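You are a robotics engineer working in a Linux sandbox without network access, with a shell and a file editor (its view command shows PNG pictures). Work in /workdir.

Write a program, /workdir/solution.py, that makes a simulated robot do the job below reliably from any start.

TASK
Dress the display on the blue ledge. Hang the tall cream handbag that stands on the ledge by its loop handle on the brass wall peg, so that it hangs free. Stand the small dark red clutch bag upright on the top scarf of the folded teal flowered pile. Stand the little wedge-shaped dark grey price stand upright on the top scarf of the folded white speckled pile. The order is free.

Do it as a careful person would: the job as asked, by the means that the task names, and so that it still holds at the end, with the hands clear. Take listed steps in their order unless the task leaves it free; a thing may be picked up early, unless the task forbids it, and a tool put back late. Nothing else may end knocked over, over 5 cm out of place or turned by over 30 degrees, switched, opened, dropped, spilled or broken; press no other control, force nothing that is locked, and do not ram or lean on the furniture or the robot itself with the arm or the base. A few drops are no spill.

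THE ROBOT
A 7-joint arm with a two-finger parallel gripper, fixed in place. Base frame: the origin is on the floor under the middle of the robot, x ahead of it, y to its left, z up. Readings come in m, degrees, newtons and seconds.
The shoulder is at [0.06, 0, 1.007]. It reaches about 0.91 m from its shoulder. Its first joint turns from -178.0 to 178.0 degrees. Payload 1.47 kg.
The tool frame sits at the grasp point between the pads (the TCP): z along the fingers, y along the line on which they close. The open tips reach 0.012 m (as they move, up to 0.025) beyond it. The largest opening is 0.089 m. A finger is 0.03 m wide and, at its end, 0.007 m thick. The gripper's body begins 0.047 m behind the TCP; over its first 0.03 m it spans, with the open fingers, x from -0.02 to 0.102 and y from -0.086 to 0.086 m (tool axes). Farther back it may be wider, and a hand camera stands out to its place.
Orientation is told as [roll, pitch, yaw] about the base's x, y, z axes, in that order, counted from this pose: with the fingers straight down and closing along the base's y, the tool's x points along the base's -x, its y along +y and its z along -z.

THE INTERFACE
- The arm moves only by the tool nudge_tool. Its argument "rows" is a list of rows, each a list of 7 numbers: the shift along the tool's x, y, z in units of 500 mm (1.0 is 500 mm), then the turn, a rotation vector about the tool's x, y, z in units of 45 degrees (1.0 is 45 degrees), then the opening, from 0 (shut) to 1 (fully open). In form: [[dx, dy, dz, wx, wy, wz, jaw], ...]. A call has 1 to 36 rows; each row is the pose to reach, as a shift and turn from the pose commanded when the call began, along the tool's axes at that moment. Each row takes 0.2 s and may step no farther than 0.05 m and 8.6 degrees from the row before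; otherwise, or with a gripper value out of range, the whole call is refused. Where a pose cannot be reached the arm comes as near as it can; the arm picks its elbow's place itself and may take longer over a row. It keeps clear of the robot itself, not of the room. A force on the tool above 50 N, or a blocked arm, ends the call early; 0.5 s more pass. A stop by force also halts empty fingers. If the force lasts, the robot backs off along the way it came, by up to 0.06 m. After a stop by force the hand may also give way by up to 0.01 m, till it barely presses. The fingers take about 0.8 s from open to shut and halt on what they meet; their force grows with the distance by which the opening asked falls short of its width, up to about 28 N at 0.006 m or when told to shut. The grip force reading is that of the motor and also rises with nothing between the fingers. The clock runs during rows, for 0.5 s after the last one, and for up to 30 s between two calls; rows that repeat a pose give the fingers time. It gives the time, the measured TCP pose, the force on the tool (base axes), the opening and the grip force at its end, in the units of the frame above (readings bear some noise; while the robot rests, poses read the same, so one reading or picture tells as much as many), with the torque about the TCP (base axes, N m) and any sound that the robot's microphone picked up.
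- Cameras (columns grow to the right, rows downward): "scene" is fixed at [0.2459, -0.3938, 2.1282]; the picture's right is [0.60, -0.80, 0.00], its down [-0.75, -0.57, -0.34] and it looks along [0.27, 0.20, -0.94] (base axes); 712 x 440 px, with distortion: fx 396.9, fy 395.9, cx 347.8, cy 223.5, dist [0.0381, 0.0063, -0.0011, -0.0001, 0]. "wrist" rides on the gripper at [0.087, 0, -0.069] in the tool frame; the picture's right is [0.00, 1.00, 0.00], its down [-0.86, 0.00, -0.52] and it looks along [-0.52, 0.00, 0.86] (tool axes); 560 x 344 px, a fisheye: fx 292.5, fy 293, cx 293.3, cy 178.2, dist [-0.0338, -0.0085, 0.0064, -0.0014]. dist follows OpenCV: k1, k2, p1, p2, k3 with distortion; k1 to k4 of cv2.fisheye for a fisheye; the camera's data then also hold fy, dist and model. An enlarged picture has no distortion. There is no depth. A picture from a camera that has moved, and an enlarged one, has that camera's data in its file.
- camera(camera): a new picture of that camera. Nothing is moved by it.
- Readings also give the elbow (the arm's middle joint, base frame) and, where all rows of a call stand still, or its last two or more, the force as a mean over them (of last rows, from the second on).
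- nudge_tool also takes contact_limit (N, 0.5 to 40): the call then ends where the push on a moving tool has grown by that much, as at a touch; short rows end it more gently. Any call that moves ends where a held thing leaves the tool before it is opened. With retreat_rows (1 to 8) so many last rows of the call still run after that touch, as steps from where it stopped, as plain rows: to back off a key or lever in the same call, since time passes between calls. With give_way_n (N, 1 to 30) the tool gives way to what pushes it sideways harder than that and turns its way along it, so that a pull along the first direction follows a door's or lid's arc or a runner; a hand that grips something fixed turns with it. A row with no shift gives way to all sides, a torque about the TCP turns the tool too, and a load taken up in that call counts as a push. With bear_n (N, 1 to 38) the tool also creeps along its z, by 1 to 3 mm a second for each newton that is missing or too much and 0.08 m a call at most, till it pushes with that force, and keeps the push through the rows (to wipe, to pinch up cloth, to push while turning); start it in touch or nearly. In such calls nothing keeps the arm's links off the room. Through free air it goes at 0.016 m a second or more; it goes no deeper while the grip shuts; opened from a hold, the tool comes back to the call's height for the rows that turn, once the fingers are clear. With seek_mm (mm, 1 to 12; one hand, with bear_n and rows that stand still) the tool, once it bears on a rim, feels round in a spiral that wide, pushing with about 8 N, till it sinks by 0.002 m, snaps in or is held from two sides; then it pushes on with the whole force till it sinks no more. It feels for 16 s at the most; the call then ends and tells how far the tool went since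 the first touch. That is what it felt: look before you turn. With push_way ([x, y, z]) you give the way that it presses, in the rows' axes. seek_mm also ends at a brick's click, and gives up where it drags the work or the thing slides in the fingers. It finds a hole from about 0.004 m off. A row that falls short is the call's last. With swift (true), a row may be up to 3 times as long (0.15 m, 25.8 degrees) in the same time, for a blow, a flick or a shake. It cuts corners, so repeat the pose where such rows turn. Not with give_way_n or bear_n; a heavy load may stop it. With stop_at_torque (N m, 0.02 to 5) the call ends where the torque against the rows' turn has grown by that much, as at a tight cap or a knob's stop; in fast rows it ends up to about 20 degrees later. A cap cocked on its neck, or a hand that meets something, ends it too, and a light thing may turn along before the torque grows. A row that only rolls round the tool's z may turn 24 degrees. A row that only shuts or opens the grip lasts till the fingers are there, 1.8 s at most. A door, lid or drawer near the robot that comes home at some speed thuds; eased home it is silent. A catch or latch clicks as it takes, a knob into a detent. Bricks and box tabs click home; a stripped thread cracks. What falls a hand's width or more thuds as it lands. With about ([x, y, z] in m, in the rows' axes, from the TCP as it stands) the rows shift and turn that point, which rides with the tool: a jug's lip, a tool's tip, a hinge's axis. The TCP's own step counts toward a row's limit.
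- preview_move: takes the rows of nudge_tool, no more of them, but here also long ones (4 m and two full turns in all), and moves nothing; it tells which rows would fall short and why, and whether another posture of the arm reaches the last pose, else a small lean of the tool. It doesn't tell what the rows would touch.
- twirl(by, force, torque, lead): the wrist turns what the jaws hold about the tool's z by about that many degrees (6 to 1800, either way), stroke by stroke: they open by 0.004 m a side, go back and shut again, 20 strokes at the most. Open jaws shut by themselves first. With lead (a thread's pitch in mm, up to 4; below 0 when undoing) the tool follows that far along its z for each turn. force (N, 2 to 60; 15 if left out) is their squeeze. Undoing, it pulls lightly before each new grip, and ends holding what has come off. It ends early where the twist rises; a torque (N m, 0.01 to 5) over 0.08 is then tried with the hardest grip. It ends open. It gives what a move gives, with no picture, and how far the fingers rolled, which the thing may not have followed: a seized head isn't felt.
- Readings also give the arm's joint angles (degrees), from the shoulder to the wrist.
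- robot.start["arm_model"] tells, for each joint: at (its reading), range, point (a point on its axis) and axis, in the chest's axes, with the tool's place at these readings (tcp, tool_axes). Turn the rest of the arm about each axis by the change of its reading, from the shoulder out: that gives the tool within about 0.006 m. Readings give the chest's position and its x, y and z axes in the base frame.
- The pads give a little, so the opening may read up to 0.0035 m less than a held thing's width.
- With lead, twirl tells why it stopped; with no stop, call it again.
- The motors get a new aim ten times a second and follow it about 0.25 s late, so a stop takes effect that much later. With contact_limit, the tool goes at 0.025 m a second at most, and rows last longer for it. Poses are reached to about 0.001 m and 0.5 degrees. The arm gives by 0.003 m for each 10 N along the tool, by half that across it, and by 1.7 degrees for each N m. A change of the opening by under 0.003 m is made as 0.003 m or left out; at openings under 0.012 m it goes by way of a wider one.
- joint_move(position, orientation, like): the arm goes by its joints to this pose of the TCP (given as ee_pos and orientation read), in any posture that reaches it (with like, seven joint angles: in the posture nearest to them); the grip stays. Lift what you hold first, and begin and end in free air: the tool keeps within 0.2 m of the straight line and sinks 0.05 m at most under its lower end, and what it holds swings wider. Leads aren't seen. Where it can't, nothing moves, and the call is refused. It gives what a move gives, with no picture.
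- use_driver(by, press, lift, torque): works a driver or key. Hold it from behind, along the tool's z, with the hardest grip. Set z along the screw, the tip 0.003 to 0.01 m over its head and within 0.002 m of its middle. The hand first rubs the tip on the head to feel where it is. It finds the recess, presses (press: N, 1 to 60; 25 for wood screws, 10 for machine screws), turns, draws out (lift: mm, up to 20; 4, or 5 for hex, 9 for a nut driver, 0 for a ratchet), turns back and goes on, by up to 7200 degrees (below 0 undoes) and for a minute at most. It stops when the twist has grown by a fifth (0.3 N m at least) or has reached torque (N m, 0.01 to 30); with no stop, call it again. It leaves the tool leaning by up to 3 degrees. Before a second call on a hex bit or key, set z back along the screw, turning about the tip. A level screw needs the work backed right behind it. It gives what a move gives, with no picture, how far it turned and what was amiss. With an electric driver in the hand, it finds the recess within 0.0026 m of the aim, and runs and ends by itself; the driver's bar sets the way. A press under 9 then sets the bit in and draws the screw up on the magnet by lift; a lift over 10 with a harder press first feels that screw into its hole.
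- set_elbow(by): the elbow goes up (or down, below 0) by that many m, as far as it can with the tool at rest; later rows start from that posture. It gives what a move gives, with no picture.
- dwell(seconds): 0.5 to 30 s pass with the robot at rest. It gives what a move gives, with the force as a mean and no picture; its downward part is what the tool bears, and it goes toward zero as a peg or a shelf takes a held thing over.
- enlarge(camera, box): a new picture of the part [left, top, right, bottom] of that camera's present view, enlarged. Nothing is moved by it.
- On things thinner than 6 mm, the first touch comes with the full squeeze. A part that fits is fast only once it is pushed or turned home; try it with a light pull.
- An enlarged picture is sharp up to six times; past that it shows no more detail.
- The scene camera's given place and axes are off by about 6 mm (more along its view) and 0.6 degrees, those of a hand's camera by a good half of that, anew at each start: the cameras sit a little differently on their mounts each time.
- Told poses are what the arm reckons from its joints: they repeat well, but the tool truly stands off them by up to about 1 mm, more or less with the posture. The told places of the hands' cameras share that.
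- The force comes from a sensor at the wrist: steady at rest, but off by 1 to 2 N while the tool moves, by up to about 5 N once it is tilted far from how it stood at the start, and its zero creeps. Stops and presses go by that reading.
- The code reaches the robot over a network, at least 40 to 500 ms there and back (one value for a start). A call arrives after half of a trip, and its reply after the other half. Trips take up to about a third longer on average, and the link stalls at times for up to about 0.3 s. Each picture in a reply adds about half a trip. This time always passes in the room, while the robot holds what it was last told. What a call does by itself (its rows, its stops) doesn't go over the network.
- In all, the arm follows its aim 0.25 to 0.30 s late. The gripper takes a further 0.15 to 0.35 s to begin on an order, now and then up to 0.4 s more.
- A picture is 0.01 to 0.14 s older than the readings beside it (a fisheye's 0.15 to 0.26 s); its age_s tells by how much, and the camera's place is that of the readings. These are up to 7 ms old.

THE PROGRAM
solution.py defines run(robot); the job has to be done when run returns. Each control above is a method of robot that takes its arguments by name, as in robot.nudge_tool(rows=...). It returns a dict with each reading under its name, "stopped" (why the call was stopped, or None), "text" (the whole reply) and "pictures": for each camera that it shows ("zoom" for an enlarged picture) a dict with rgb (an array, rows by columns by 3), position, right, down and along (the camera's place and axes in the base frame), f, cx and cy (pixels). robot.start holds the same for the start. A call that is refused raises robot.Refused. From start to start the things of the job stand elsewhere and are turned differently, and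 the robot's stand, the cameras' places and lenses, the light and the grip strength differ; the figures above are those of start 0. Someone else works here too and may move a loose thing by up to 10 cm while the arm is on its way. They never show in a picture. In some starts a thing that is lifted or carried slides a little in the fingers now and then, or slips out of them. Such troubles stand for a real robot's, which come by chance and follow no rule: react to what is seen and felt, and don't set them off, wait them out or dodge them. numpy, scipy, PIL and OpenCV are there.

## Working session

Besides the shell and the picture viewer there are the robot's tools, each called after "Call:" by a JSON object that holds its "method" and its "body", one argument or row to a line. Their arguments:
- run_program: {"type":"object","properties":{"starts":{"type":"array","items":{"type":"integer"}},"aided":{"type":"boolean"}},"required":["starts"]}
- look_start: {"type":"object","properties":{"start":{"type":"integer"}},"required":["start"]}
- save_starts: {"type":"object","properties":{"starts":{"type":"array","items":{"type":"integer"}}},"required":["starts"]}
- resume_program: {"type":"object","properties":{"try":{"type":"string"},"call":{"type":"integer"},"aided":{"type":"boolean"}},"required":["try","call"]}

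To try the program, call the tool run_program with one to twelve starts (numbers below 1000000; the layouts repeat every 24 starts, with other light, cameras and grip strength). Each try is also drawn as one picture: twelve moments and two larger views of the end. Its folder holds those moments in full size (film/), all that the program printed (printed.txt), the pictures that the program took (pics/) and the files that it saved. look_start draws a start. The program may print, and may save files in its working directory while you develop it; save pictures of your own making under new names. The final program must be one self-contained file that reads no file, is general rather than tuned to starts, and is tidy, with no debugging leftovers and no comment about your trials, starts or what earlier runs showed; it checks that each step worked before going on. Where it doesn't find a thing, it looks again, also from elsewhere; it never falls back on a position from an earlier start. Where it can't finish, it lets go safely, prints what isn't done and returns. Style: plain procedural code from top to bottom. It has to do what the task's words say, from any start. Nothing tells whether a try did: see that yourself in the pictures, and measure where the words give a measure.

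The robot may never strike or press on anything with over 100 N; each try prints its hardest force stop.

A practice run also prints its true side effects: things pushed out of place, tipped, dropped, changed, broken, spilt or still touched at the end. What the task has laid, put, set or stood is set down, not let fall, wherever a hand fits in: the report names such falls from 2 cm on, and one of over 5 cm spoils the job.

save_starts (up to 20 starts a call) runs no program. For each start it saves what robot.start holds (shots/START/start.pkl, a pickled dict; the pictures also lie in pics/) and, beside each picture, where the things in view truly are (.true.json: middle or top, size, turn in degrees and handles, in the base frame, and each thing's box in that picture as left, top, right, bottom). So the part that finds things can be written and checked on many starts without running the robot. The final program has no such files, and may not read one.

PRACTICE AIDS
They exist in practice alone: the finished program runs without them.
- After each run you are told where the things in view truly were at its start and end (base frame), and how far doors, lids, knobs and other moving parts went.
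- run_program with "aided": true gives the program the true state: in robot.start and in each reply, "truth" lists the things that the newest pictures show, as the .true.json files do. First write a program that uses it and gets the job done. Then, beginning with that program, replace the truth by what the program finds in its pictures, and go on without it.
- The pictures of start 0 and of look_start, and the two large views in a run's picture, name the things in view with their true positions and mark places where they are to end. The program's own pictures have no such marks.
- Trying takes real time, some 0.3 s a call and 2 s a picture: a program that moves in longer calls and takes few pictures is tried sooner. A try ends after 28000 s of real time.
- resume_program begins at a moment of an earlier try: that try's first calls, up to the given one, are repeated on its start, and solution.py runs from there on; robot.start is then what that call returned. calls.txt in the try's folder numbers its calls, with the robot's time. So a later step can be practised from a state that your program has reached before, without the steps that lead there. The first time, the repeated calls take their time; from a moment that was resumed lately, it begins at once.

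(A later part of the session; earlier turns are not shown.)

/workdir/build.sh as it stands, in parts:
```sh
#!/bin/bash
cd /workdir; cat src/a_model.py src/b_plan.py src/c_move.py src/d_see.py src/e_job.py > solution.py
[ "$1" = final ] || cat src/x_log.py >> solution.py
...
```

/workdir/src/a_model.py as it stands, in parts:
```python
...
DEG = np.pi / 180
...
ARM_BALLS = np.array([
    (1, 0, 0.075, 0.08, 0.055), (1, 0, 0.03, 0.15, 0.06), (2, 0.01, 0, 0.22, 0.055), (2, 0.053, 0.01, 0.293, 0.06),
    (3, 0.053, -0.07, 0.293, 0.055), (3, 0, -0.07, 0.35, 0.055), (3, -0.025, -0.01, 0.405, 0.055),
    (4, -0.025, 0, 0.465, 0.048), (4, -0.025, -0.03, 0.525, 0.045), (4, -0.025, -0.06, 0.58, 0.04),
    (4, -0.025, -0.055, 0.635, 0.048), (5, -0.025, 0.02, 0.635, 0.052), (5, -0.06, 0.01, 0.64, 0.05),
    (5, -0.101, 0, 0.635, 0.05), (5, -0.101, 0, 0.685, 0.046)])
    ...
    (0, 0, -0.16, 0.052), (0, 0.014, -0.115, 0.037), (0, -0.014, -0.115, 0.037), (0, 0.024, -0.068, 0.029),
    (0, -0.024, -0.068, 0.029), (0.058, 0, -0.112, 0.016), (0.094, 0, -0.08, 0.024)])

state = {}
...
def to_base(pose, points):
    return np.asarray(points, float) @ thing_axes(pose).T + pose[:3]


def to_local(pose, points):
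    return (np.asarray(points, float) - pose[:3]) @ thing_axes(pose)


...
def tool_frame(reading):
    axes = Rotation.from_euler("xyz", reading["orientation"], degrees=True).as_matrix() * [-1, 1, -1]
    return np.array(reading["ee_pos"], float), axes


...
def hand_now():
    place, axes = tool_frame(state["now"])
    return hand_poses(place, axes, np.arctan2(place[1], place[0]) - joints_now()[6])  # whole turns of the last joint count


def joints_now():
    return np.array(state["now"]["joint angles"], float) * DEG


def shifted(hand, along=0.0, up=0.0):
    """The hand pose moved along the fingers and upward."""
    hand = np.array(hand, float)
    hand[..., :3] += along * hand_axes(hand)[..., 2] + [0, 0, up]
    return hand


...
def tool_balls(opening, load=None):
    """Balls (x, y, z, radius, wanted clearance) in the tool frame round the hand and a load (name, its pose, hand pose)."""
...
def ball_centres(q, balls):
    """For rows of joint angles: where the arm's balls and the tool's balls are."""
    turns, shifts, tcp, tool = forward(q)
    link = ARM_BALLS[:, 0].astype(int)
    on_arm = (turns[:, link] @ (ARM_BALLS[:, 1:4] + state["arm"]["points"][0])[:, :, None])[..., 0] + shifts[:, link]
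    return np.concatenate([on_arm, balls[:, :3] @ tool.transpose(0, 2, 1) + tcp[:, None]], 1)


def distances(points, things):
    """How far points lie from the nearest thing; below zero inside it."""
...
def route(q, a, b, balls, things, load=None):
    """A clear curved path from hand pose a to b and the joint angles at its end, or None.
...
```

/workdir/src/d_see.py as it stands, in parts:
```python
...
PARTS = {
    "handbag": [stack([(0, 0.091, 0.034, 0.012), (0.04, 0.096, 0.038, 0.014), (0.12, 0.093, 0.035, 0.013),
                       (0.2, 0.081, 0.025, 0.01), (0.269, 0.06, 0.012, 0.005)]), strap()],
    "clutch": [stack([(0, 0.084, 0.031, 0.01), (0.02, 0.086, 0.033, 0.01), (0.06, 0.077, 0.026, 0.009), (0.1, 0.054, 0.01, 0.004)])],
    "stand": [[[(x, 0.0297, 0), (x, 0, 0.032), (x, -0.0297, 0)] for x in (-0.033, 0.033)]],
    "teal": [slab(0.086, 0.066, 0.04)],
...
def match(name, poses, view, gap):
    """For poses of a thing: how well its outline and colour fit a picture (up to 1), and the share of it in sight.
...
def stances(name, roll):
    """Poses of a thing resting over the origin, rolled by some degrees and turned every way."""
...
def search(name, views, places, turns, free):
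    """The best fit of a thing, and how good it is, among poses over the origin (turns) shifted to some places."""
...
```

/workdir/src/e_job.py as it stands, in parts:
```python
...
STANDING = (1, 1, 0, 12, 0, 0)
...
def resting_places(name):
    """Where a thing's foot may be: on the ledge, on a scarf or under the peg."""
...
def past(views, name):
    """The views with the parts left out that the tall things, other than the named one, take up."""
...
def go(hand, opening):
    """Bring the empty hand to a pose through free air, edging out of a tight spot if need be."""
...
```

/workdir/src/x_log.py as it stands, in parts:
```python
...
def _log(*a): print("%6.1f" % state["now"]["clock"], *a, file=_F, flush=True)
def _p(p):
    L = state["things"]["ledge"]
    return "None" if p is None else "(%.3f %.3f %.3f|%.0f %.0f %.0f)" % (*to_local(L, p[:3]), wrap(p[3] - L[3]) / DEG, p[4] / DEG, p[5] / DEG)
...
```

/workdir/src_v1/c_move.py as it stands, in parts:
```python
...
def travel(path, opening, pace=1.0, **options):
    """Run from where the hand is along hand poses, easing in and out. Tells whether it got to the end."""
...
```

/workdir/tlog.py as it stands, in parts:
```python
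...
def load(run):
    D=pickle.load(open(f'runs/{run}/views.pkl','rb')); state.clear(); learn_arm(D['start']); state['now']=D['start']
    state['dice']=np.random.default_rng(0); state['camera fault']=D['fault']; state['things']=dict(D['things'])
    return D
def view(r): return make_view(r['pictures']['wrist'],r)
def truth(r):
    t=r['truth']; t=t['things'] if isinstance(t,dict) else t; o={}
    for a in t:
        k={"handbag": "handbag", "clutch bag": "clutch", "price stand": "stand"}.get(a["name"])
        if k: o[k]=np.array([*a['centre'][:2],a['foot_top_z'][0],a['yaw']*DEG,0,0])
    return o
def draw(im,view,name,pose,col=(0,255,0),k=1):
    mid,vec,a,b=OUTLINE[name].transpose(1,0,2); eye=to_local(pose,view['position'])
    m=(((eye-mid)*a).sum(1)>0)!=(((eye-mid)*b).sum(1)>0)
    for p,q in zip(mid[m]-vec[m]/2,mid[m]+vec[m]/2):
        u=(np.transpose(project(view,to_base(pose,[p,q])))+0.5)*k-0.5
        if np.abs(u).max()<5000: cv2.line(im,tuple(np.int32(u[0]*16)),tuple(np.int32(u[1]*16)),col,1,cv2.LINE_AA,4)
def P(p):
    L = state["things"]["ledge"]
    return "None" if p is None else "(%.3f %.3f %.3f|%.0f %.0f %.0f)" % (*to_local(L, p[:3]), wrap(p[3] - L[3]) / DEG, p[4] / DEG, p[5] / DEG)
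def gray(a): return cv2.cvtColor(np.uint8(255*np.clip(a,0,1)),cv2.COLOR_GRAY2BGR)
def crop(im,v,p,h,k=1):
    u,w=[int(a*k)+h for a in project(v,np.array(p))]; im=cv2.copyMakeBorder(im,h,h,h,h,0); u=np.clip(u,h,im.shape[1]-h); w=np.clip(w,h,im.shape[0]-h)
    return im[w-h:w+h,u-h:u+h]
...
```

View /workdir/runs/020_start95/film.png

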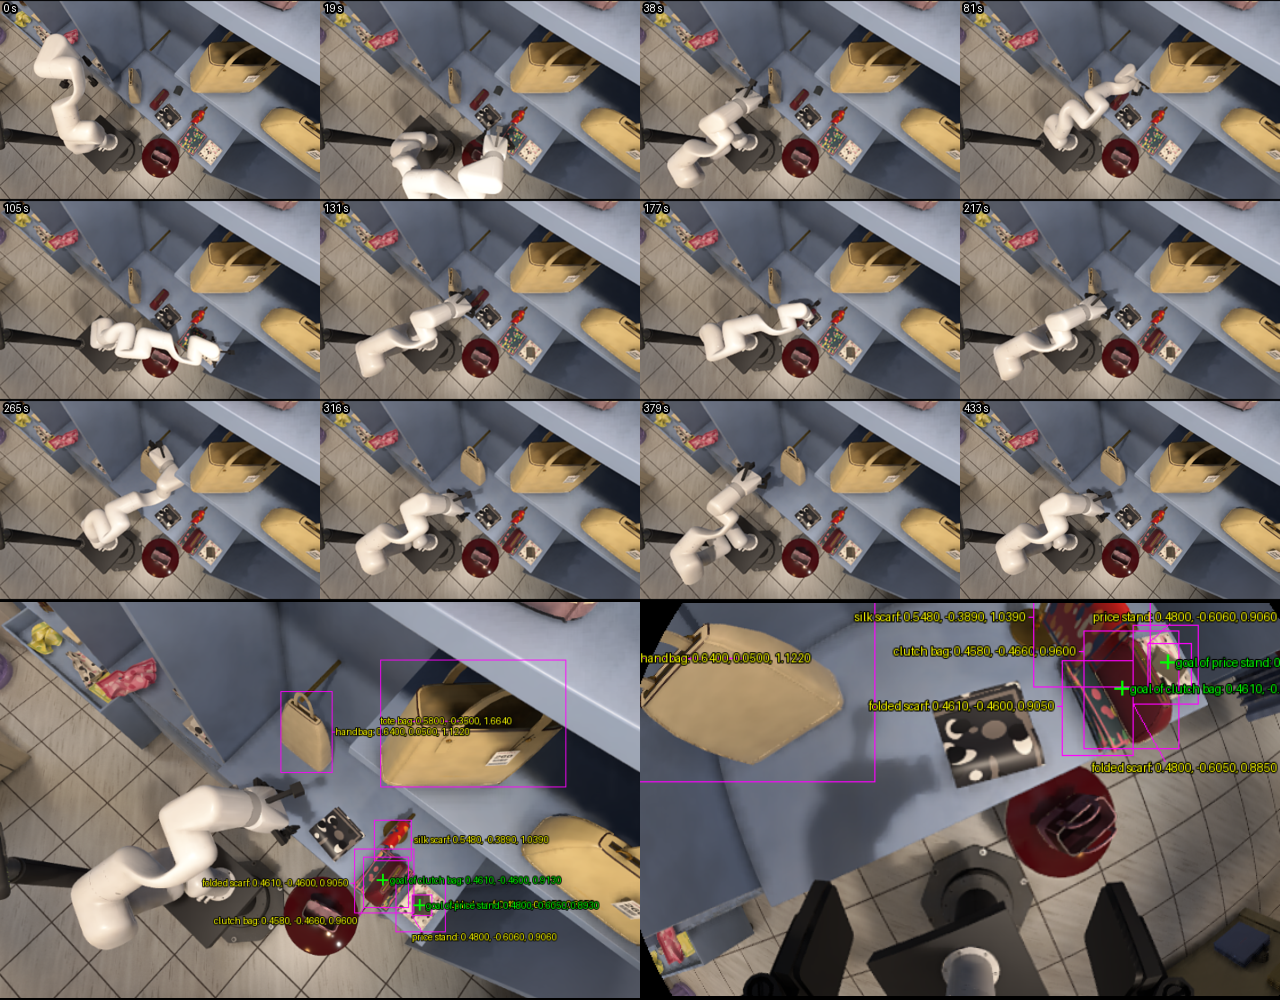

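```bash
cd /workdir && awk '$1>40 && $1<70' runs/020_start91/log.txt | cut -c1-190; echo ---- 89; grep -v "TRUE fs\|tag_sh\|search" runs/020_start89/log.txt | cut -c1-190 | awk '$1<230'; echo ---- 96;  grep -v "TRUE fs\|tag_sh\|search" runs/020_start96/log.txt | cut -c1-190 | awk '$1<130'; echo --- 92; grep -v "TRUE fs\|tag_sh\|search" runs/020_start92/log.txt | cut -c1-190 | awk '$1<110'
```

```text
  45.0 plan stand (0.109 -0.659 0.020|37 0 0) posture 0 turn -73 lean 30 up 0.07 heading -53 cost 1.4 
  52.2     nudge (0.353 -0.209 0.108|-52 30 0) F [-0.8, 0.4, 0.4] op 0.084 
  52.2 fit_at stand 0.91 share 1.00 
  53.3     nudge (0.352 -0.209 0.107|-53 30 0) F [-0.5, 0.6, 0.3] op 0.084 
  57.1     nudge (0.355 -0.212 0.030|-53 30 -0) F [-0.7, 0.5, 0.2] op 0.084 
  57.1 fit_at stand 0.83 share 0.83 
  59.5     nudge (0.355 -0.211 0.035|-53 30 1) F [-0.1, 1.1, 5.4] op 0.0704 
  59.5       TRUE stand [0.36, -0.218, 0.018] -160 3
  59.5 pick_up stand True (0.358 -0.216 0.000|20 0 0) op 0.0704 
  60.6     nudge (0.354 -0.212 0.045|-53 30 -1) F [-0.4, 0.2, 0.2] op 0.0572 stopped in row 2: the held thing left the tool; the commande
  60.6       TRUE stand [0.365, -0.22, 0.016] -166 0
  63.2     nudge (0.344 -0.239 0.064|-47 30 -1) F [-0.6, 0.7, 0.0] op 0.0 stopped in row 8: the held thing left the tool; the commande
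  63.2       TRUE stand [0.387, -0.234, 0.016] -179 0
  64.2     nudge (0.344 -0.239 0.064|-47 30 -1) F [-0.6, 0.8, -0.2] op 0.0 
  64.2 carry False op 0.0 
  65.3     nudge (0.344 -0.239 0.064|-47 30 -1) F [-0.5, 0.8, -0.3] op 0.0 
  67.7     nudge (0.331 -0.223 0.159|-47 30 -1) F [-0.3, 0.6, -0.2] op 0.0 
  67.7 make_move end 
---- 89
   5.1       TRUE handbag [0.196, 0.087, 0.178] -71 0
   5.1       TRUE stand [0.375, -0.26, 0.016] -120 0
   5.1       TRUE clutch [0.127, -0.116, 0.05] 151 0
  27.9 survey unseen [] stand(0.134 -0.295 0.004|95 0 0) clutch(0.119 -0.112 0.000|151 0 0) handbag(0.187 0.093 0.000|113 0 0) peg(0.253 0.007 0.411|0 0 0) [12s]
  42.4 plan stand (0.109 -0.651 0.020|38 0 0) posture 0 turn -90 lean 30 up 0.07 heading -52 cost 0.1 
  50.0     nudge (0.123 -0.298 0.111|4 30 -0) F [-0.4, 0.2, 0.8] op 0.0839 
  50.0 fit_at stand 0.44 share 1.00 
  50.0 pick_up stand False (0.134 -0.295 0.004|95 0 0) op 0.0839 
  50.0 make_move end 
  74.4 survey unseen [] stand(0.134 -0.298 0.004|85 0 0) clutch(0.118 -0.112 0.000|151 0 0) handbag(0.186 0.092 0.000|113 0 0) peg(0.253 0.007 0.411|0 0 0) [9s]
  87.6 plan stand (0.108 -0.652 0.020|38 0 0) posture 0 turn -90 lean 30 up 0.07 heading -52 cost 0.1 
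  94.2     nudge (0.123 -0.298 0.110|-5 30 0) F [-0.6, 0.1, 0.6] op 0.0839 
  94.2 fit_at stand 0.42 share 1.00 
  95.3     nudge (0.125 -0.297 0.112|-5 30 0) F [-0.5, 0.1, 0.5] op 0.0839 
  99.1     nudge (0.129 -0.298 0.032|-6 30 -0) F [-0.2, 0.2, 0.8] op 0.0839 
  99.1 fit_at stand 0.23 share 0.82 
 101.3     nudge (0.129 -0.298 0.033|-5 30 -0) F [-0.3, 0.1, 0.6] op 0.0 
 103.4     nudge (0.129 -0.298 0.033|-5 30 -0) F [-0.4, 0.1, 0.6] op 0.0844 
 105.4     nudge (0.125 -0.298 0.112|-5 30 0) F [-0.6, -0.3, 0.7] op 0.0844 
 105.4 pick_up stand False (0.134 -0.298 0.004|85 0 0) op 0.0844 
 105.4 make_move end 
 132.8 survey unseen [] stand(0.134 -0.301 0.004|84 0 0) clutch(0.119 -0.112 0.000|151 0 0) handbag(0.187 0.093 0.000|113 0 0) peg(0.253 0.007 0.411|0 0 0) [9s]
 146.1 plan stand (0.108 -0.652 0.020|38 0 0) posture 0 turn -90 lean 30 up 0.07 heading -52 cost 0.1 
 151.2     nudge (0.124 -0.300 0.112|-6 30 -0) F [-0.6, -0.1, 0.7] op 0.0839 
 151.2 fit_at stand 0.42 share 1.00 
 152.3     nudge (0.124 -0.300 0.112|-6 30 0) F [-0.5, -0.2, 0.7] op 0.0839 
 156.1     nudge (0.129 -0.300 0.032|-6 30 -0) F [-0.5, 0.1, 0.1] op 0.0839 
 156.1 fit_at stand 0.24 share 0.81 
 159.2     nudge (0.129 -0.300 0.032|-6 30 -0) F [-0.4, 0.0, 0.8] op 0.0 
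 161.2     nudge (0.129 -0.300 0.032|-6 30 -0) F [-0.4, -0.1, 0.8] op 0.0839 
 163.2     nudge (0.125 -0.301 0.112|-6 30 -0) F [-0.4, 0.0, 0.9] op 0.0839 
 163.2 pick_up stand False (0.134 -0.301 0.004|84 0 0) op 0.0839 
 163.2 make_move end 
 191.3 survey unseen [] stand(0.368 -0.252 0.000|62 0 0) clutch(0.119 -0.112 0.000|151 0 0) handbag(0.187 0.093 0.000|113 0 0) peg(0.253 0.007 0.411|0 0 0) [8s]
 205.8 plan stand (0.109 -0.651 0.020|38 0 0) posture 1 turn -90 lean 40 up 0.07 heading -52 cost 0.4 
 214.1     nudge (0.356 -0.246 0.105|-28 40 0) F [-0.6, -0.6, 1.1] op 0.0839 
 214.1 fit_at stand 0.86 share 1.00 
 215.1     nudge (0.358 -0.247 0.107|-28 40 0) F [-0.5, -0.3, 1.2] op 0.0839 
 218.9     nudge (0.362 -0.249 0.029|-28 40 0) F [-0.6, -0.6, 1.2] op 0.0839 
 218.9 fit_at stand 0.86 share 0.85 
 221.3     nudge (0.362 -0.249 0.029|-28 40 0) F [-0.5, -0.6, 1.1] op 0.0665 
 221.3 pick_up stand True (0.368 -0.252 0.000|62 0 0) op 0.0665 
 222.5     nudge (0.363 -0.250 0.051|-28 40 0) F [-0.7, -0.7, -0.1] op 0.0665 
 222.5       TRUE stand [0.371, -0.254, 0.038] -120 0
 228.8     nudge (0.071 -0.344 0.100|-32 40 -0) F [-0.2, -0.3, 0.1] op 0.0665 
 228.8       TRUE stand [0.078, -0.349, 0.086] -124 1
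---- 96
   6.2       TRUE handbag [0.081, 0.132, 0.178] -91 0
   6.2       TRUE stand [0.29, -0.217, 0.016] 66 0
   6.2       TRUE clutch [0.186, -0.096, 0.05] -10 0
  32.3 survey unseen [] stand(0.286 -0.207 0.000|67 0 0) clutch(0.182 -0.086 0.000|-9 0 0) handbag(0.077 0.144 0.000|90 0 0) peg(0.262 0.013 0.409|0 0 0) [10s]
  48.1 plan stand (0.113 -0.651 0.020|37 0 0) posture 0 turn -90 lean 20 up 0.02 heading -53 cost 0.4 
  55.6     nudge (0.265 -0.199 0.105|-23 20 -0) F [-0.2, 0.0, -0.1] op 0.084 
  55.6 fit_at stand 0.78 share 1.00 
  56.8     nudge (0.265 -0.198 0.104|-23 20 -0) F [-0.1, 0.1, 0.1] op 0.084 
  60.7     nudge (0.283 -0.206 0.028|-23 20 -0) F [0.1, -0.1, 0.1] op 0.084 
  60.7 fit_at stand 0.37 share 0.83 
  63.0     nudge (0.264 -0.198 0.105|-23 20 -0) F [0.1, -0.3, 0.4] op 0.084 
  63.0 pick_up stand False (0.286 -0.207 0.000|67 0 0) op 0.084 
  63.0 make_move end 
  90.7 survey unseen [] stand(0.286 -0.207 0.000|67 0 0) clutch(0.181 -0.086 0.000|-9 0 0) handbag(0.076 0.142 0.000|89 0 0) peg(0.262 0.013 0.409|0 0 0) [8s]
 102.9 plan stand (0.112 -0.650 0.020|38 0 0) posture 0 turn -90 lean 20 up 0.02 heading -52 cost 0.4 
 110.1     nudge (0.263 -0.199 0.104|-23 20 0) F [0.0, -0.1, -0.2] op 0.084 
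 110.1 fit_at stand 0.76 share 1.00 
 111.2     nudge (0.264 -0.197 0.104|-23 20 0) F [0.1, 0.1, 0.0] op 0.084 
 115.1     nudge (0.284 -0.207 0.028|-23 20 0) F [0.1, 0.2, 0.3] op 0.084 
 115.1 fit_at stand 0.37 share 0.84 
 117.6     nudge (0.284 -0.206 0.028|-23 20 0) F [0.7, 0.0, 0.3] op 0.066 
 117.6 pick_up stand True (0.286 -0.207 0.000|67 0 0) op 0.066 
 118.9     nudge (0.283 -0.206 0.050|-23 20 0) F [0.2, 0.0, -0.6] op 0.066 
 118.9       TRUE stand [0.283, -0.206, 0.037] 67 0
 125.5     nudge (0.018 -0.358 0.155|-39 20 0) F [0.2, 0.3, -0.7] op 0.066 
 125.5       TRUE stand [0.018, -0.358, 0.142] 51 0
--- 92
   6.0       TRUE handbag [0.121, 0.05, 0.178] 77 0
   6.0       TRUE stand [0.28, -0.196, 0.016] -129 0
   6.0       TRUE clutch [0.126, -0.141, 0.05] -1 0
  31.4 survey unseen [] stand(0.280 -0.205 0.000|52 0 0) clutch(0.124 -0.151 0.000|-0 0 0) handbag(0.120 0.039 0.000|78 0 0) peg(0.267 -0.012 0.410|0 0 0) [11s]
  46.8 plan stand (0.112 -0.670 0.020|37 0 0) posture 0 turn -90 lean 30 up 0.07 heading -53 cost 0.9 
  53.1     nudge (0.272 -0.201 0.108|-39 30 -0) F [0.3, -1.2, 1.0] op 0.084 
  53.1 fit_at stand 0.83 share 1.00 
  54.0     nudge (0.271 -0.199 0.107|-39 30 0) F [0.1, -1.1, 1.2] op 0.084 
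  58.0     nudge (0.276 -0.202 0.033|-39 30 0) F [0.3, -1.1, 1.1] op 0.084 stopped in row 3: the force on the tool changed by as much a
  58.0       TRUE clutch [0.122, -0.151, 0.05] 0 0
  60.0     nudge (0.272 -0.200 0.108|-38 30 -0) F [0.3, -1.1, 0.9] op 0.084 
  60.0 pick_up stand False (0.280 -0.205 0.000|52 0 0) op 0.084 
  60.0 make_move end 
  85.2 survey unseen [] stand(0.280 -0.206 0.000|52 0 0) clutch(0.123 -0.152 0.000|-1 0 0) handbag(0.120 0.039 0.000|77 0 0) peg(0.267 -0.012 0.410|0 0 0) [8s]
  98.1 plan stand (0.112 -0.670 0.020|36 0 0) posture 0 turn -90 lean 30 up 0.07 heading -54 cost 0.8 
 103.9     nudge (0.273 -0.203 0.108|-39 30 -0) F [0.2, -1.0, 0.6] op 0.084 
 103.9       TRUE clutch [0.14, -0.126, 0.05] 0 0
 103.9 fit_at stand 0.80 share 1.00 
 105.0     nudge (0.272 -0.200 0.108|-39 30 0) F [-0.1, -1.4, 1.1] op 0.084 
 108.9     nudge (0.277 -0.202 0.029|-39 30 -0) F [1.0, -1.3, 2.1] op 0.084 
 108.9 fit_at stand 0.64 share 0.85 
```

```bash
cd /workdir && grep "search stand" runs/020_start89/log.txt | cut -c1-120; cat > t1.py <<'EOF'
from tlog import *
D=load('020_start89'); T=state['things']; V=D['views']
tr={}
for r in V[:6]: tr.update(truth(r))
T.update({k:V[7]['things'][k] for k in ('handbag','clutch')})
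vs=[view(r) for r in V[:6]]; pv=past(vs,'stand'); ims=[]
for v,p in zip(vs,pv):
    print(match('stand',tr['stand'][None],p,0.003),match('stand',tr['stand'][None],v,0.003))
    im=v['rgb'][...,::-1].copy(); draw(im,v,'stand',tr['stand']); 
    ims.append(np.vstack([cv2.resize(crop(a,v,tr['stand'][:3],50),None,fx=2,fy=2) for a in (v['rgb'][...,::-1].copy(),im,gray(v['maps']['stand'][...,0]*(0.3+0.7*p['seen'])))]))
cv2.imwrite('v/a.png',np.hstack(ims))
D=load('020_start92')
for r in D['views'][:16]:
    t=truth(r); print(round(r['clock']),{k:np.round(v[[0,1,3]]*[1,1,57.3],4).tolist() for k,v in t.items() if k!='handbag'})
EOF
OMP_NUM_THREADS=1 python3 t1.py
```

```text
  27.9 search stand (0.372 -0.254 0.000|59 0 0) 0.44 
  27.9 search stand (0.135 -0.294 0.004|103 0 0) 0.49 
  74.4 search stand (0.366 -0.252 0.000|59 0 0) 0.44 
  74.4 search stand (0.130 -0.296 0.004|88 0 0) 0.53 
 132.8 search stand (0.367 -0.253 0.000|60 0 0) 0.42 
 132.8 search stand (0.131 -0.297 0.004|89 0 0) 0.51 
 191.3 search stand (0.368 -0.253 0.000|60 0 0) 0.46 
 267.1 search stand (0.111 -0.651 0.020|40 0 0) 0.69 
 340.1 search stand (0.110 -0.651 0.020|39 0 0) 0.67 
 418.1 search stand (0.109 -0.650 0.020|37 0 0) 0.69 
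(array([0.425]), array([1.])) (array([0.425]), array([1.]))
(array([0.349]), array([1.])) (array([0.349]), array([1.]))
(array([0.309]), array([0.113])) (array([0.309]), array([0.113]))
(array([0.351]), array([1.])) (array([0.351]), array([1.]))
(array([0.504]), array([0.172])) (array([0.504]), array([0.172]))
(array([0.576]), array([1.])) (array([0.576]), array([1.]))
14 {'stand': [0.745, -0.143, -128.0094], 'clutch': [0.59, -0.09, 0.0]}
17 {'stand': [0.745, -0.143, -128.0094], 'clutch': [0.59, -0.09, 0.0]}
20 {'stand': [0.745, -0.143, -128.0094], 'clutch': [0.59, -0.09, 0.0]}
24 {'stand': [0.745, -0.143, -128.0094], 'clutch': [0.59, -0.09, 0.0]}
28 {'stand': [0.745, -0.143, -128.0094], 'clutch': [0.59, -0.09, 0.0]}
31 {'stand': [0.745, -0.143, -128.0094], 'clutch': [0.59, -0.09, 0.0]}
53 {'stand': [0.745, -0.143, -128.0094], 'clutch': [0.59, -0.09, 0.0]}
68 {'stand': [0.745, -0.143, -128.0094], 'clutch': [0.587, -0.09, 0.0]}
71 {'stand': [0.745, -0.143, -128.0094], 'clutch': [0.587, -0.09, 0.0]}
73 {'stand': [0.745, -0.143, -128.0094], 'clutch': [0.587, -0.09, 0.0]}
78 {'stand': [0.745, -0.143, -128.0094], 'clutch': [0.587, -0.09, 0.0]}
82 {'stand': [0.745, -0.143, -128.0094], 'clutch': [0.587, -0.09, 0.0]}
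85 {'stand': [0.745, -0.143, -128.0094], 'clutch': [0.587, -0.09, 0.0]}
104 {'stand': [0.745, -0.143, -128.0094], 'clutch': [0.605, -0.065, 0.0]}
109 {'stand': [0.745, -0.143, -128.0094], 'clutch': [0.604, -0.065, 1.0001]}
143 {'stand': [0.58, -0.609, -143.0105], 'clutch': [0.603, -0.064, 1.0001]}
```

View /workdir/v/a.png

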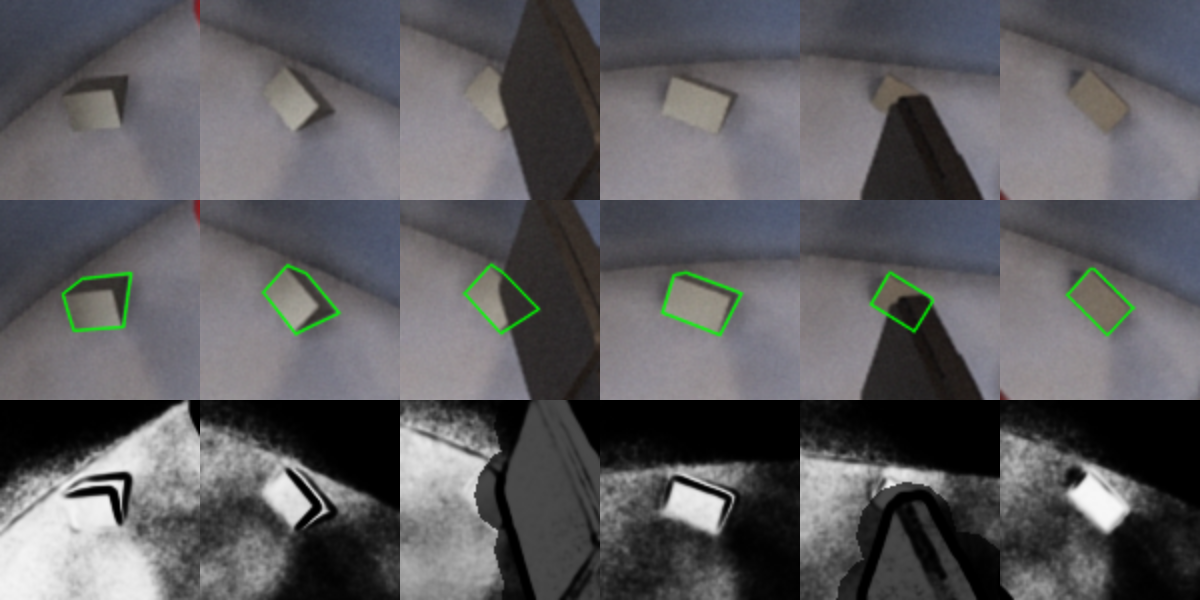

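```bash
cd /workdir && ls runs/020_start92/film runs/020_start92/pics | head -60 | tr '\n' ' '; sed -n 14,24p runs/020_start92/calls.txt | cut -c1-200; cat > t1.py <<'EOF'
from tlog import *
D=load('020_start92'); T=state['things']; V=D['views']
for k in (13,14):
    r=V[k]; T.update(r['things']); T.update(truth(r)); state['now']=r
    q=np.array([r['joint angles']])*DEG; b=tool_balls(0.084); c=ball_centres(q,b)[0]
    rad=np.r_[ARM_BALLS[:,4],b[:,3]]
    d=distances(c,{'clutch':T['clutch']})-rad
    print(r['clock'],r['joint angles'],P(hand_now()),P(T['clutch'])); print(d.round(3))
r=V[14]; T['clutch']=truth(V[6])['clutch']; print((distances(c,{'clutch':T['clutch']})-rad).round(3))
cv2.imwrite('v/a.png',np.hstack([V[k]['pictures']['wrist']['rgb'][...,::-1] for k in (13,14)]))
EOF
OMP_NUM_THREADS=1 python3 t1.py
```

```text
runs/020_start92/film: 00_0s.png 01_17s.png 02_47s.png 03_65s.png 04_85s.png 05_111s.png 06_126s.png 07_158s.png 08_197s.png 09_235s.png 10_283s.png 11_329s.png  runs/020_start92/pics: 000_scene.json 000_scene.png 000_wrist.json 000_wrist.png 006_wrist.json 006_wrist.png 009_wrist.json 009_wrist.png 011_wrist.json 011_wrist.png 014_wrist.json 014_wrist.png 016_wrist.json 016_wrist.png 019_wrist.json 019_wrist.png 024_wrist.json 024_wrist.png 033_wrist.json 033_wrist.png 036_wrist.json 036_wrist.png 038_wrist.json 038_wrist.png 041_wrist.json 041_wrist.png 043_wrist.json 043_wrist.png 046_wrist.json 046_wrist.png 051_wrist.json 051_wrist.png 054_wrist.json 054_wrist.png 069_wrist.json 069_wrist.png 072_wrist.json 072_wrist.png 074_wrist.json 074_wrist.png 076_wrist.json 076_wrist.png 079_wrist.json 079_wrist.png 081_wrist.json 14 31.4 s camera
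15 46.8 s nudge_tool
16 53.1 s nudge_tool
17 53.1 s camera
18 54.0 s nudge_tool
19 58.0 s nudge_tool
20 60.0 s nudge_tool
21 64.2 s nudge_tool
22 65.2 s joint_move
23 67.7 s nudge_tool
24 67.8 s camera
103.9 [-25.9, 27.9, 21.9, 89.1, -37.1, 43.4, 52.1] (0.273 -0.203 0.108|-39 30 -0) (0.140 -0.126 0.000|-0 0 0)
[0.376 0.378 0.387 0.353 0.359 0.325 0.288 0.249 0.221 0.212 0.179 0.139 0.151 0.172 0.132 0.095 0.076 0.076 0.062 0.061 0.142 0.157 0.083 0.1   0.082 0.093 0.083 0.096
 0.079 0.096 0.077 0.089 0.078 0.09 ]
108.9 [-23.1, 33.5, 17.1, 92.7, -42.7, 34.6, 58.7] (0.277 -0.202 0.029|-39 30 -0) (0.139 -0.126 0.000|1 0 0)
[0.37  0.363 0.364 0.322 0.332 0.287 0.24  0.194 0.161 0.149 0.11  0.062 0.073 0.092 0.053 0.016 0.012 0.011 0.024 0.021 0.088 0.113 0.075 0.089 0.069 0.078 0.06  0.069
 0.071 0.086 0.065 0.075 0.056 0.06 ]
[0.364 0.353 0.353 0.312 0.319 0.274 0.232 0.188 0.155 0.143 0.102 0.062 0.073 0.093 0.054 0.019 0.008 0.021 0.012 0.034 0.087 0.112 0.056 0.073 0.048 0.059 0.038 0.044
 0.086 0.099 0.079 0.089 0.07  0.073]
```

View /workdir/runs/020_start92/film.png

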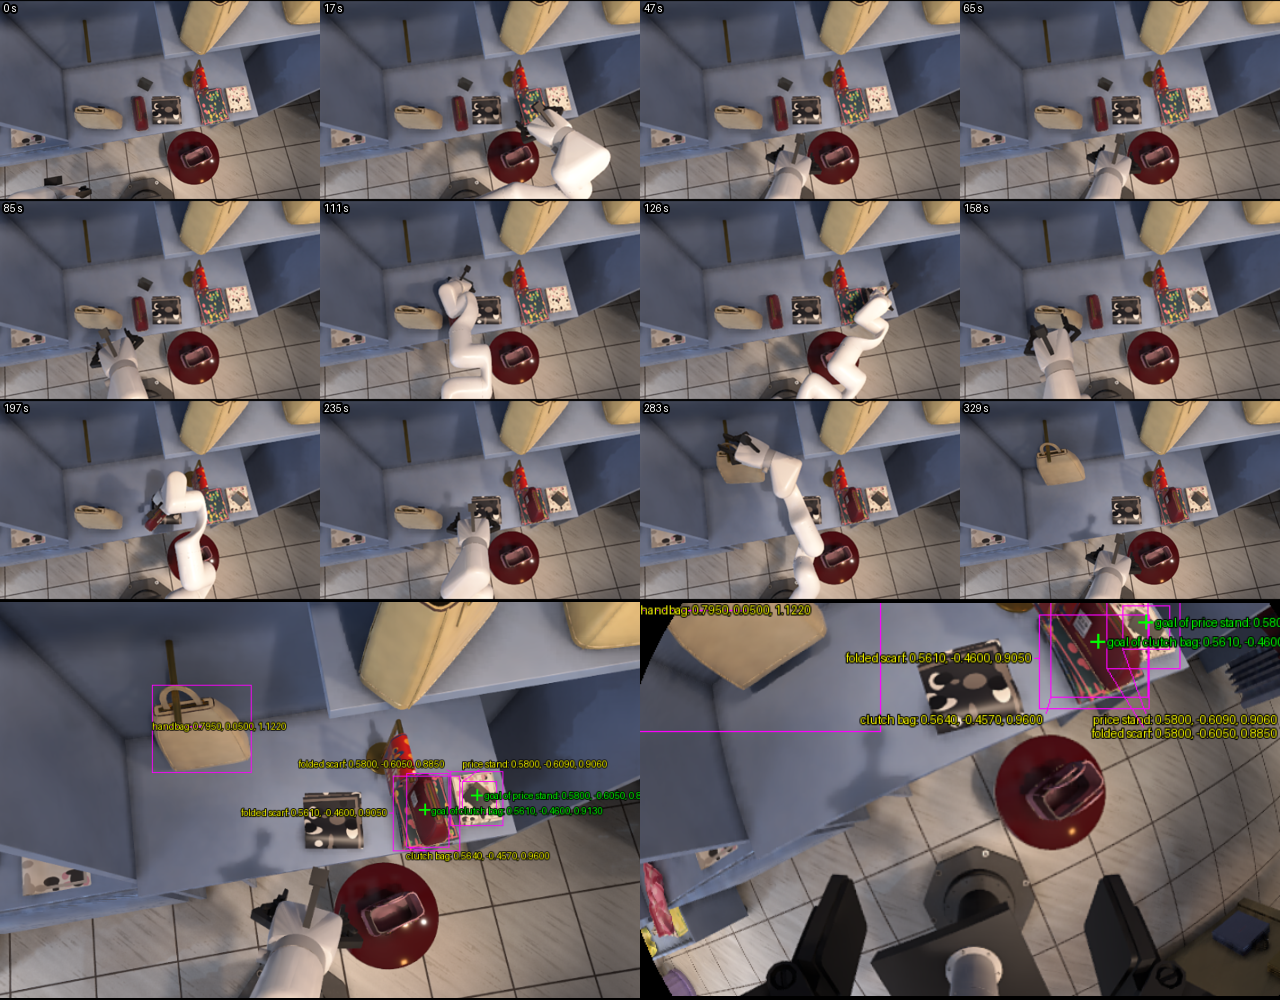

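```bash
cd /workdir && cat >> t1.py <<'EOF'
rings=np.array(PARTS['clutch'][0]); pts=[]
for a,b in zip(rings[:-1],rings[1:]):
    for s in np.linspace(0,1,6):
        ring=a+(b-a)*s
        for t in np.linspace(0,1,8): pts.append(ring+(np.roll(ring,1,0)-ring)*t)
pts=np.vstack(pts)
place,axes=tool_frame(V[14])
for pose,up in((truth(V[6])['clutch'],0.004),(truth(V[13])['clutch'],0)):
    w=(to_base(pose,pts)-place-[0,0,up])@axes; r=np.hypot(w[:,0],w[:,1])
    for z0 in np.arange(-0.2,-0.03,0.01):
        m=(w[:,2]>z0)&(w[:,2]<=z0+0.01)
        if m.any(): k=np.flatnonzero(m)[r[m].argmin()]; print(w[k].round(3),r[k].round(3),pts[k].round(3))
    print()
EOF
OMP_NUM_THREADS=1 python3 t1.py | tail -n +8; python3 - <<'EOF'
import cv2,numpy as np
ims=[cv2.imread('/workdir/runs/020_start92/film/'+n) for n in ('08_197s.png','10_283s.png','07_158s.png')]
print(ims[0].shape)
EOF
```

```text
 0.086 0.099 0.079 0.089 0.07  0.073]
[-0.126  0.069 -0.151] 0.144 [-0.036  0.01   0.1  ]
[-0.116  0.06  -0.145] 0.131 [-0.021  0.01   0.1  ]
[-0.097  0.042 -0.134] 0.106 [0.007 0.01  0.1  ]
[-0.077  0.025 -0.122] 0.081 [0.036 0.01  0.1  ]
[-0.056  0.026 -0.11 ] 0.062 [ 0.054 -0.006  0.1  ]
[-0.056  0.025 -0.101] 0.061 [ 0.059 -0.008  0.092]
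[-0.056  0.024 -0.091] 0.061 [ 0.063 -0.01   0.084]
[-0.056  0.023 -0.082] 0.06 [ 0.068 -0.013  0.076]
[-0.055  0.021 -0.073] 0.059 [ 0.072 -0.015  0.068]
[-0.055  0.02  -0.063] 0.059 [ 0.077 -0.017  0.06 ]
[-0.057  0.02  -0.055] 0.061 [ 0.079 -0.018  0.052]
[-0.059  0.02  -0.047] 0.063 [ 0.081 -0.019  0.044]
[-0.061  0.02  -0.039] 0.065 [ 0.082 -0.021  0.036]

[-0.137  0.049 -0.161] 0.145 [-0.05  0.01  0.1 ]
[-0.118  0.031 -0.15 ] 0.122 [-0.021  0.01   0.1  ]
[-0.108  0.022 -0.145] 0.11 [-0.007  0.01   0.1  ]
[-0.088  0.005 -0.133] 0.088 [0.021 0.01  0.1  ]
[-0.065 -0.013 -0.12 ] 0.067 [0.053 0.007 0.1  ]
[-0.058 -0.003 -0.116] 0.058 [ 0.054 -0.006  0.1  ]
[-0.057 -0.004 -0.106] 0.057 [ 0.059 -0.008  0.092]
[-0.057 -0.005 -0.097] 0.057 [ 0.063 -0.01   0.084]
[-0.057 -0.006 -0.087] 0.057 [ 0.068 -0.013  0.076]
[-0.057 -0.006 -0.078] 0.057 [ 0.071 -0.016  0.068]
[-0.056 -0.007 -0.069] 0.057 [ 0.076 -0.018  0.06 ]
[-0.061 -0.007 -0.053] 0.061 [ 0.079 -0.021  0.044]
[-0.063 -0.007 -0.045] 0.063 [ 0.081 -0.022  0.036]
[-0.065 -0.007 -0.037] 0.065 [ 0.083 -0.023  0.028]

(400, 640, 3)
```

```bash
cd /workdir && cat ex/raise1.py; tail -3 runs/020_start92/calls.txt; cat > ex/hand1.py <<'EOF'
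def experiment():
    T=state["things"]; L=T["ledge"]
    for x,lean in ((0.085,90),(0.105,90),(0.125,90),(0.145,90),(0.18,90),(0.16,80),(0.16,72)):
        for heading in (0,10,20,30):
            hand=np.r_[to_base(L,[x*np.cos(heading*DEG),0.05,0.1]),L[3]+heading*DEG,lean*DEG,0]
            if route(joints_now(),hand_now(),hand,tool_balls(0.04),T): break
        ok=go(hand,0.04)
        if not ok: _log("cannot",x,lean); continue
        r=travel([shifted(hand,up=-0.095)],0.04,0.5,contact_limit=3)
        _log("probe",x,lean,heading,r,_p(hand_now()),state["now"]["ft_force"],state["now"]["moment"],state["now"]["stopped"])
        travel([hand],0.04,0.5)
EOF
python3 exp.py 020_start92 ex/hand1.py
```

```text
def experiment():
    home,postures=state["home"]
    for k in range(2):
        survey(); go(home,FULL_OPENING)
        if upright(state["things"]["handbag"]): break
        way=plan_raising("handbag")
        if way and take_posture(home,postures[way["posture"]]):
            set_upright(way); go(home,state["now"]["opening"]); take_posture(home,postures[0])
119 314.2 s nudge_tool
120 314.3 s camera
121 328.7 s nudge_tool
```

Call:
{"method": "resume_program", "body": {
  "try": "020_start92",
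  "call": 121,
  "aided": true
}}

```text
start 92: the program ran to its end; ended at 398 s after 23 calls; force stops 0; side effects: none; picture: runs/021_start92/film.png
truly, at the start (base frame, m): handbag middle [0.583, 0.101, 1.048], turned 78.0 degrees; brass scarf peg top [0.81, 0.05, 1.28], turned 0.0 degrees; price stand middle [0.745, -0.143, 0.886], turned -128.0 degrees; folded scarf middle [0.58, -0.605, 0.885], turned -2.0 degrees; clutch bag middle [0.59, -0.09, 0.92], turned 0.0 degrees; folded scarf middle [0.561, -0.46, 0.905], turned 4.0 degrees
truly, at the end (base frame, m): handbag middle [0.795, 0.05, 1.122], turned 90.0 degrees; brass scarf peg top [0.81, 0.05, 1.28], turned 0.0 degrees; price stand middle [0.58, -0.609, 0.906], turned -143.0 degrees; folded scarf middle [0.58, -0.605, 0.885], turned -2.0 degrees; clutch bag middle [0.564, -0.457, 0.96], turned -176.0 degrees; folded scarf middle [0.561, -0.46, 0.905], turned 4.0 degrees; silk scarf middle [0.59, -0.238, 0.873], its own corners [[0.647, -0.316, 0.87], [0.65, -0.315, 0.87], [0.646, -0.31, 0.871], [0.643, -0.31, 0.871]], 30% lying open
```

```bash
cd /workdir && grep "probe\|cannot" runs/021_start92/log.txt | cut -c1-170; grep -h "plan stand (" runs/01[026]_*/log.txt runs/020*/log.txt | awk '{print $13}' | sort | uniq -c; grep -h "plan stand (" runs/020*/log.txt | head -2
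```

```text
 341.0 cannot 0.085 90
 356.7 probe 0.105 90 30 False (0.092 0.049 0.055|30 90 -0) [-1.3, -3.3, 2.3] [-0.12, 0.36, 0.35] stopped in row 4: the force on the tool changed by as much as was asked;
 364.9 probe 0.125 90 30 False (0.108 0.051 0.055|30 90 -0) [-1.3, -3.3, 2.2] [-0.12, 0.34, 0.34] stopped in row 4: the force on the tool changed by as much as was asked;
 372.7 probe 0.145 90 30 False (0.126 0.050 0.056|30 90 0) [-1.1, -2.8, 3.0] [-0.18, 0.42, 0.31] stopped in row 4: the force on the tool changed by as much as was asked; 
 379.7 probe 0.18 90 20 False (0.170 0.049 0.055|20 90 0) [-1.3, -3.1, 3.7] [-0.13, 0.5, 0.39] stopped in row 4: the force on the tool changed by as much as was asked; th
 387.4 probe 0.16 80 20 False (0.151 0.050 0.041|20 80 0) [-1.0, -3.0, 2.1] [0.01, 0.33, 0.39] stopped in row 5: the force on the tool changed by as much as was asked; th
 396.2 probe 0.16 72 20 False (0.150 0.050 0.027|20 72 -0) [-0.9, -2.4, 2.8] [0.07, 0.36, 0.32] stopped in row 6: the force on the tool changed by as much as was asked; t
     48 lean
  42.1 plan stand (0.111 -0.651 0.020|37 0 0) posture 0 turn -90 lean 30 up 0.02 heading -53 cost 0.1 
  57.4 plan stand (0.112 -0.651 0.020|39 0 0) posture 0 turn -90 lean 30 up 0.07 heading -51 cost 0.1 
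```

```bash
cd /workdir && cat > ex/hand1.py <<'EOF'
def experiment():
    T=state["things"]; L=T["ledge"]
    for x,lean,tilt in ((0.11,90,20),(0.11,90,40),(0.11,90,60),(0.11,90,-20),(0.11,90,-40),(0.11,90,-60),(0.1,110,0),(0.115,110,0),(0.13,110,0),(0.15,110,0),(0.17,110,0)):
        for heading in (20,30,40,50):
            hand=np.r_[to_base(L,[x*np.cos(heading*DEG),0.07,0.13]),L[3]+heading*DEG,lean*DEG,tilt*DEG]
            if route(joints_now(),hand_now(),hand,tool_balls(0.0),T): break
        ok=go(hand,0.0)
        if not ok: _log("cannot",x,lean); continue
        r=travel([shifted(hand,up=-0.11)],0.0,0.5,contact_limit=3)
        _log("probe",x,lean,heading,r,_p(hand_now()),state["now"]["ft_force"],state["now"]["moment"],(state["now"]["stopped"] or "")[:30])
        travel([hand],0.0,0.5)
EOF
python3 exp.py 020_start92 ex/hand1.py
```

```text
(no output)
```

Call:
{"method": "resume_program", "body": {
  "try": "020_start92",
  "call": 121,
  "aided": true
}}

```text
start 92: the program ran to its end; ended at 437 s after 36 calls; force stops 0; side effects: none; picture: runs/022_start92/film.png
truly, at the start (base frame, m): handbag middle [0.583, 0.101, 1.048], turned 78.0 degrees; brass scarf peg top [0.81, 0.05, 1.28], turned 0.0 degrees; price stand middle [0.745, -0.143, 0.886], turned -128.0 degrees; folded scarf middle [0.58, -0.605, 0.885], turned -2.0 degrees; clutch bag middle [0.59, -0.09, 0.92], turned 0.0 degrees; folded scarf middle [0.561, -0.46, 0.905], turned 4.0 degrees
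truly, at the end (base frame, m): handbag middle [0.795, 0.05, 1.122], turned 90.0 degrees; brass scarf peg top [0.81, 0.05, 1.28], turned 0.0 degrees; price stand middle [0.58, -0.609, 0.906], turned -143.0 degrees; folded scarf middle [0.58, -0.605, 0.885], turned -2.0 degrees; clutch bag middle [0.564, -0.457, 0.96], turned -176.0 degrees; folded scarf middle [0.561, -0.46, 0.905], turned 4.0 degrees; silk scarf middle [0.59, -0.238, 0.873], its own corners [[0.647, -0.316, 0.87], [0.65, -0.315, 0.87], [0.646, -0.31, 0.871], [0.643, -0.31, 0.871]], 30% lying open
```

```bash
cd /workdir && grep "probe\|cannot" runs/022_start92/log.txt | cut -c1-170; grep -h "plan stand (" runs/01[026]_*/log.txt runs/020*/log.txt | awk '{print $12}' | sort | uniq -c
```

```text
 341.0 probe 0.11 90 20 False (0.104 0.070 0.057|20 90 20) [-0.8, -3.8, 2.8] [-0.1, 0.44, 0.51] stopped in row 6: the force on
 349.9 probe 0.11 90 20 False (0.104 0.071 0.053|20 90 40) [-1.0, -3.4, 2.5] [-0.09, 0.41, 0.45] stopped in row 6: the force on
 359.0 probe 0.11 90 20 False (0.103 0.071 0.051|20 90 60) [-1.0, -3.5, 2.7] [-0.09, 0.44, 0.48] stopped in row 6: the force on
 372.2 cannot 0.11 90
 383.8 cannot 0.11 90
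 397.7 cannot 0.11 90
 408.9 probe 0.1 110 50 False (0.064 0.070 0.093|50 110 -0) [-1.4, -3.2, 2.3] [-0.38, 0.35, 0.13] stopped in row 4: the force on
 415.9 probe 0.115 110 40 False (0.088 0.070 0.093|40 110 -0) [-1.5, -3.3, 2.6] [-0.36, 0.41, 0.23] stopped in row 4: the force on
 422.9 probe 0.13 110 30 False (0.112 0.069 0.092|30 110 -0) [-1.7, -3.4, 3.4] [-0.36, 0.55, 0.31] stopped in row 4: the force on
 429.4 probe 0.15 110 30 False (0.130 0.070 0.092|30 110 -0) [-1.1, -3.4, 3.2] [-0.35, 0.51, 0.35] stopped in row 4: the force on
 435.3 probe 0.17 110 30 False (0.148 0.070 0.099|30 110 0) [-1.1, -3.4, 2.8] [-0.33, 0.48, 0.36] stopped in row 4: the arm was 
     13 -107
      1 -73
      1 -81
     32 -90
      1 90
```

```bash
cd /workdir && python3 - <<'EOF'
p='src/a_model.py'
s=open(p).read()
s=s.replace("(0, -0.024, -0.068, 0.029), (0.058, 0, -0.112, 0.016), (0.094, 0, -0.08, 0.024)])","(0, -0.024, -0.068, 0.029), (-0.037, 0, -0.089, 0.024), (-0.037, 0, -0.109, 0.024), (0.058, 0, -0.112, 0.016),\n    (0.094, 0, -0.08, 0.024)])")
open(p,'w').write(s)
EOF
cat > t1.py <<'EOF'
from tlog import *
for run in sorted(glob.glob('runs/016_*')+glob.glob('runs/020_*'))[int(sys.argv[1])::2]:
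    D=load(run[5:]); T=state['things']; V=D['views']; tr={}
    for r in V[:6]: tr.update(truth(r))
    T.update(V[6]['things'])
    vs=past([view(r) for r in V[:6]],'stand'); places=resting_places('stand')
    inside=(np.abs(to_local(T["dark scarf"], places)[:, :2]) < 0.075).all(1)
    near=np.linalg.norm(places[:,:2]-tr['stand'][:2],axis=1)<0.07
    out=[]
    for m in (~inside,~inside&~near,inside&~near):
        pose,fit=search('stand',vs,places[m],stances('stand',0),STANDING)
        out.append('%.2f %s'%(fit,P(pose)[:13]))
    print(run[5:],*out,flush=True)
EOF
for k in 0 1; do OMP_NUM_THREADS=1 python3 t1.py $k > v/o$k.txt & done; wait; cat v/o0.txt v/o1.txt; grep -h -A0 "pick_up stand True" runs/01[026]_*/log.txt runs/020*/log.txt | awk '{print $NF}' | sort | uniq -c
```

```text
016_start79 0.71 (0.349 -0.191 0.32 (0.031 -0.637 0.44 (0.132 -0.266
016_start81 0.80 (0.348 -0.190 0.31 (0.220 -0.505 0.49 (0.134 -0.290
016_start83 0.79 (0.264 -0.211 0.34 (0.030 -0.636 0.46 (0.134 -0.289
016_start85 0.82 (0.305 -0.199 0.35 (0.218 -0.489 0.51 (0.132 -0.290
020_start87 0.80 (0.298 -0.276 0.34 (0.184 -0.174 0.55 (0.132 -0.293
020_start89 0.42 (0.368 -0.253 0.30 (0.033 -0.625 0.53 (0.131 -0.297
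020_start91 0.76 (0.357 -0.215 0.31 (0.396 -0.151 0.53 (0.134 -0.303
020_start93 0.79 (0.297 -0.255 0.27 (-0.026 -0.31 0.54 (0.134 -0.298
020_start95 0.80 (0.326 -0.211 0.36 (-0.024 -0.57 0.54 (0.136 -0.308
016_start80 0.74 (0.239 -0.245 0.41 (-0.023 -0.51 0.45 (0.136 -0.264
016_start82 0.62 (0.322 -0.247 0.29 (0.219 -0.495 0.56 (0.132 -0.298
016_start84 0.71 (0.272 -0.278 0.33 (-0.009 -0.53 0.50 (0.137 -0.297
016_start86 0.61 (0.350 -0.234 0.35 (0.206 -0.507 0.52 (0.125 -0.313
020_start88 0.81 (0.318 -0.257 0.36 (-0.022 -0.50 0.51 (0.135 -0.295
020_start90 0.80 (0.308 -0.232 0.25 (0.048 -0.321 0.55 (0.135 -0.308
020_start92 0.83 (0.279 -0.204 0.33 (0.034 -0.653 0.54 (0.138 -0.314
020_start94 0.73 (0.263 -0.178 0.29 (0.035 -0.629 0.55 (0.135 -0.302
020_start96 0.75 (0.285 -0.207 0.38 (0.036 -0.635 0.49 (0.135 -0.292
     25 --
      9 0.0659
     13 0.066
      1 0.0664
      1 0.0665
      1 0.0694
      1 0.0704
```

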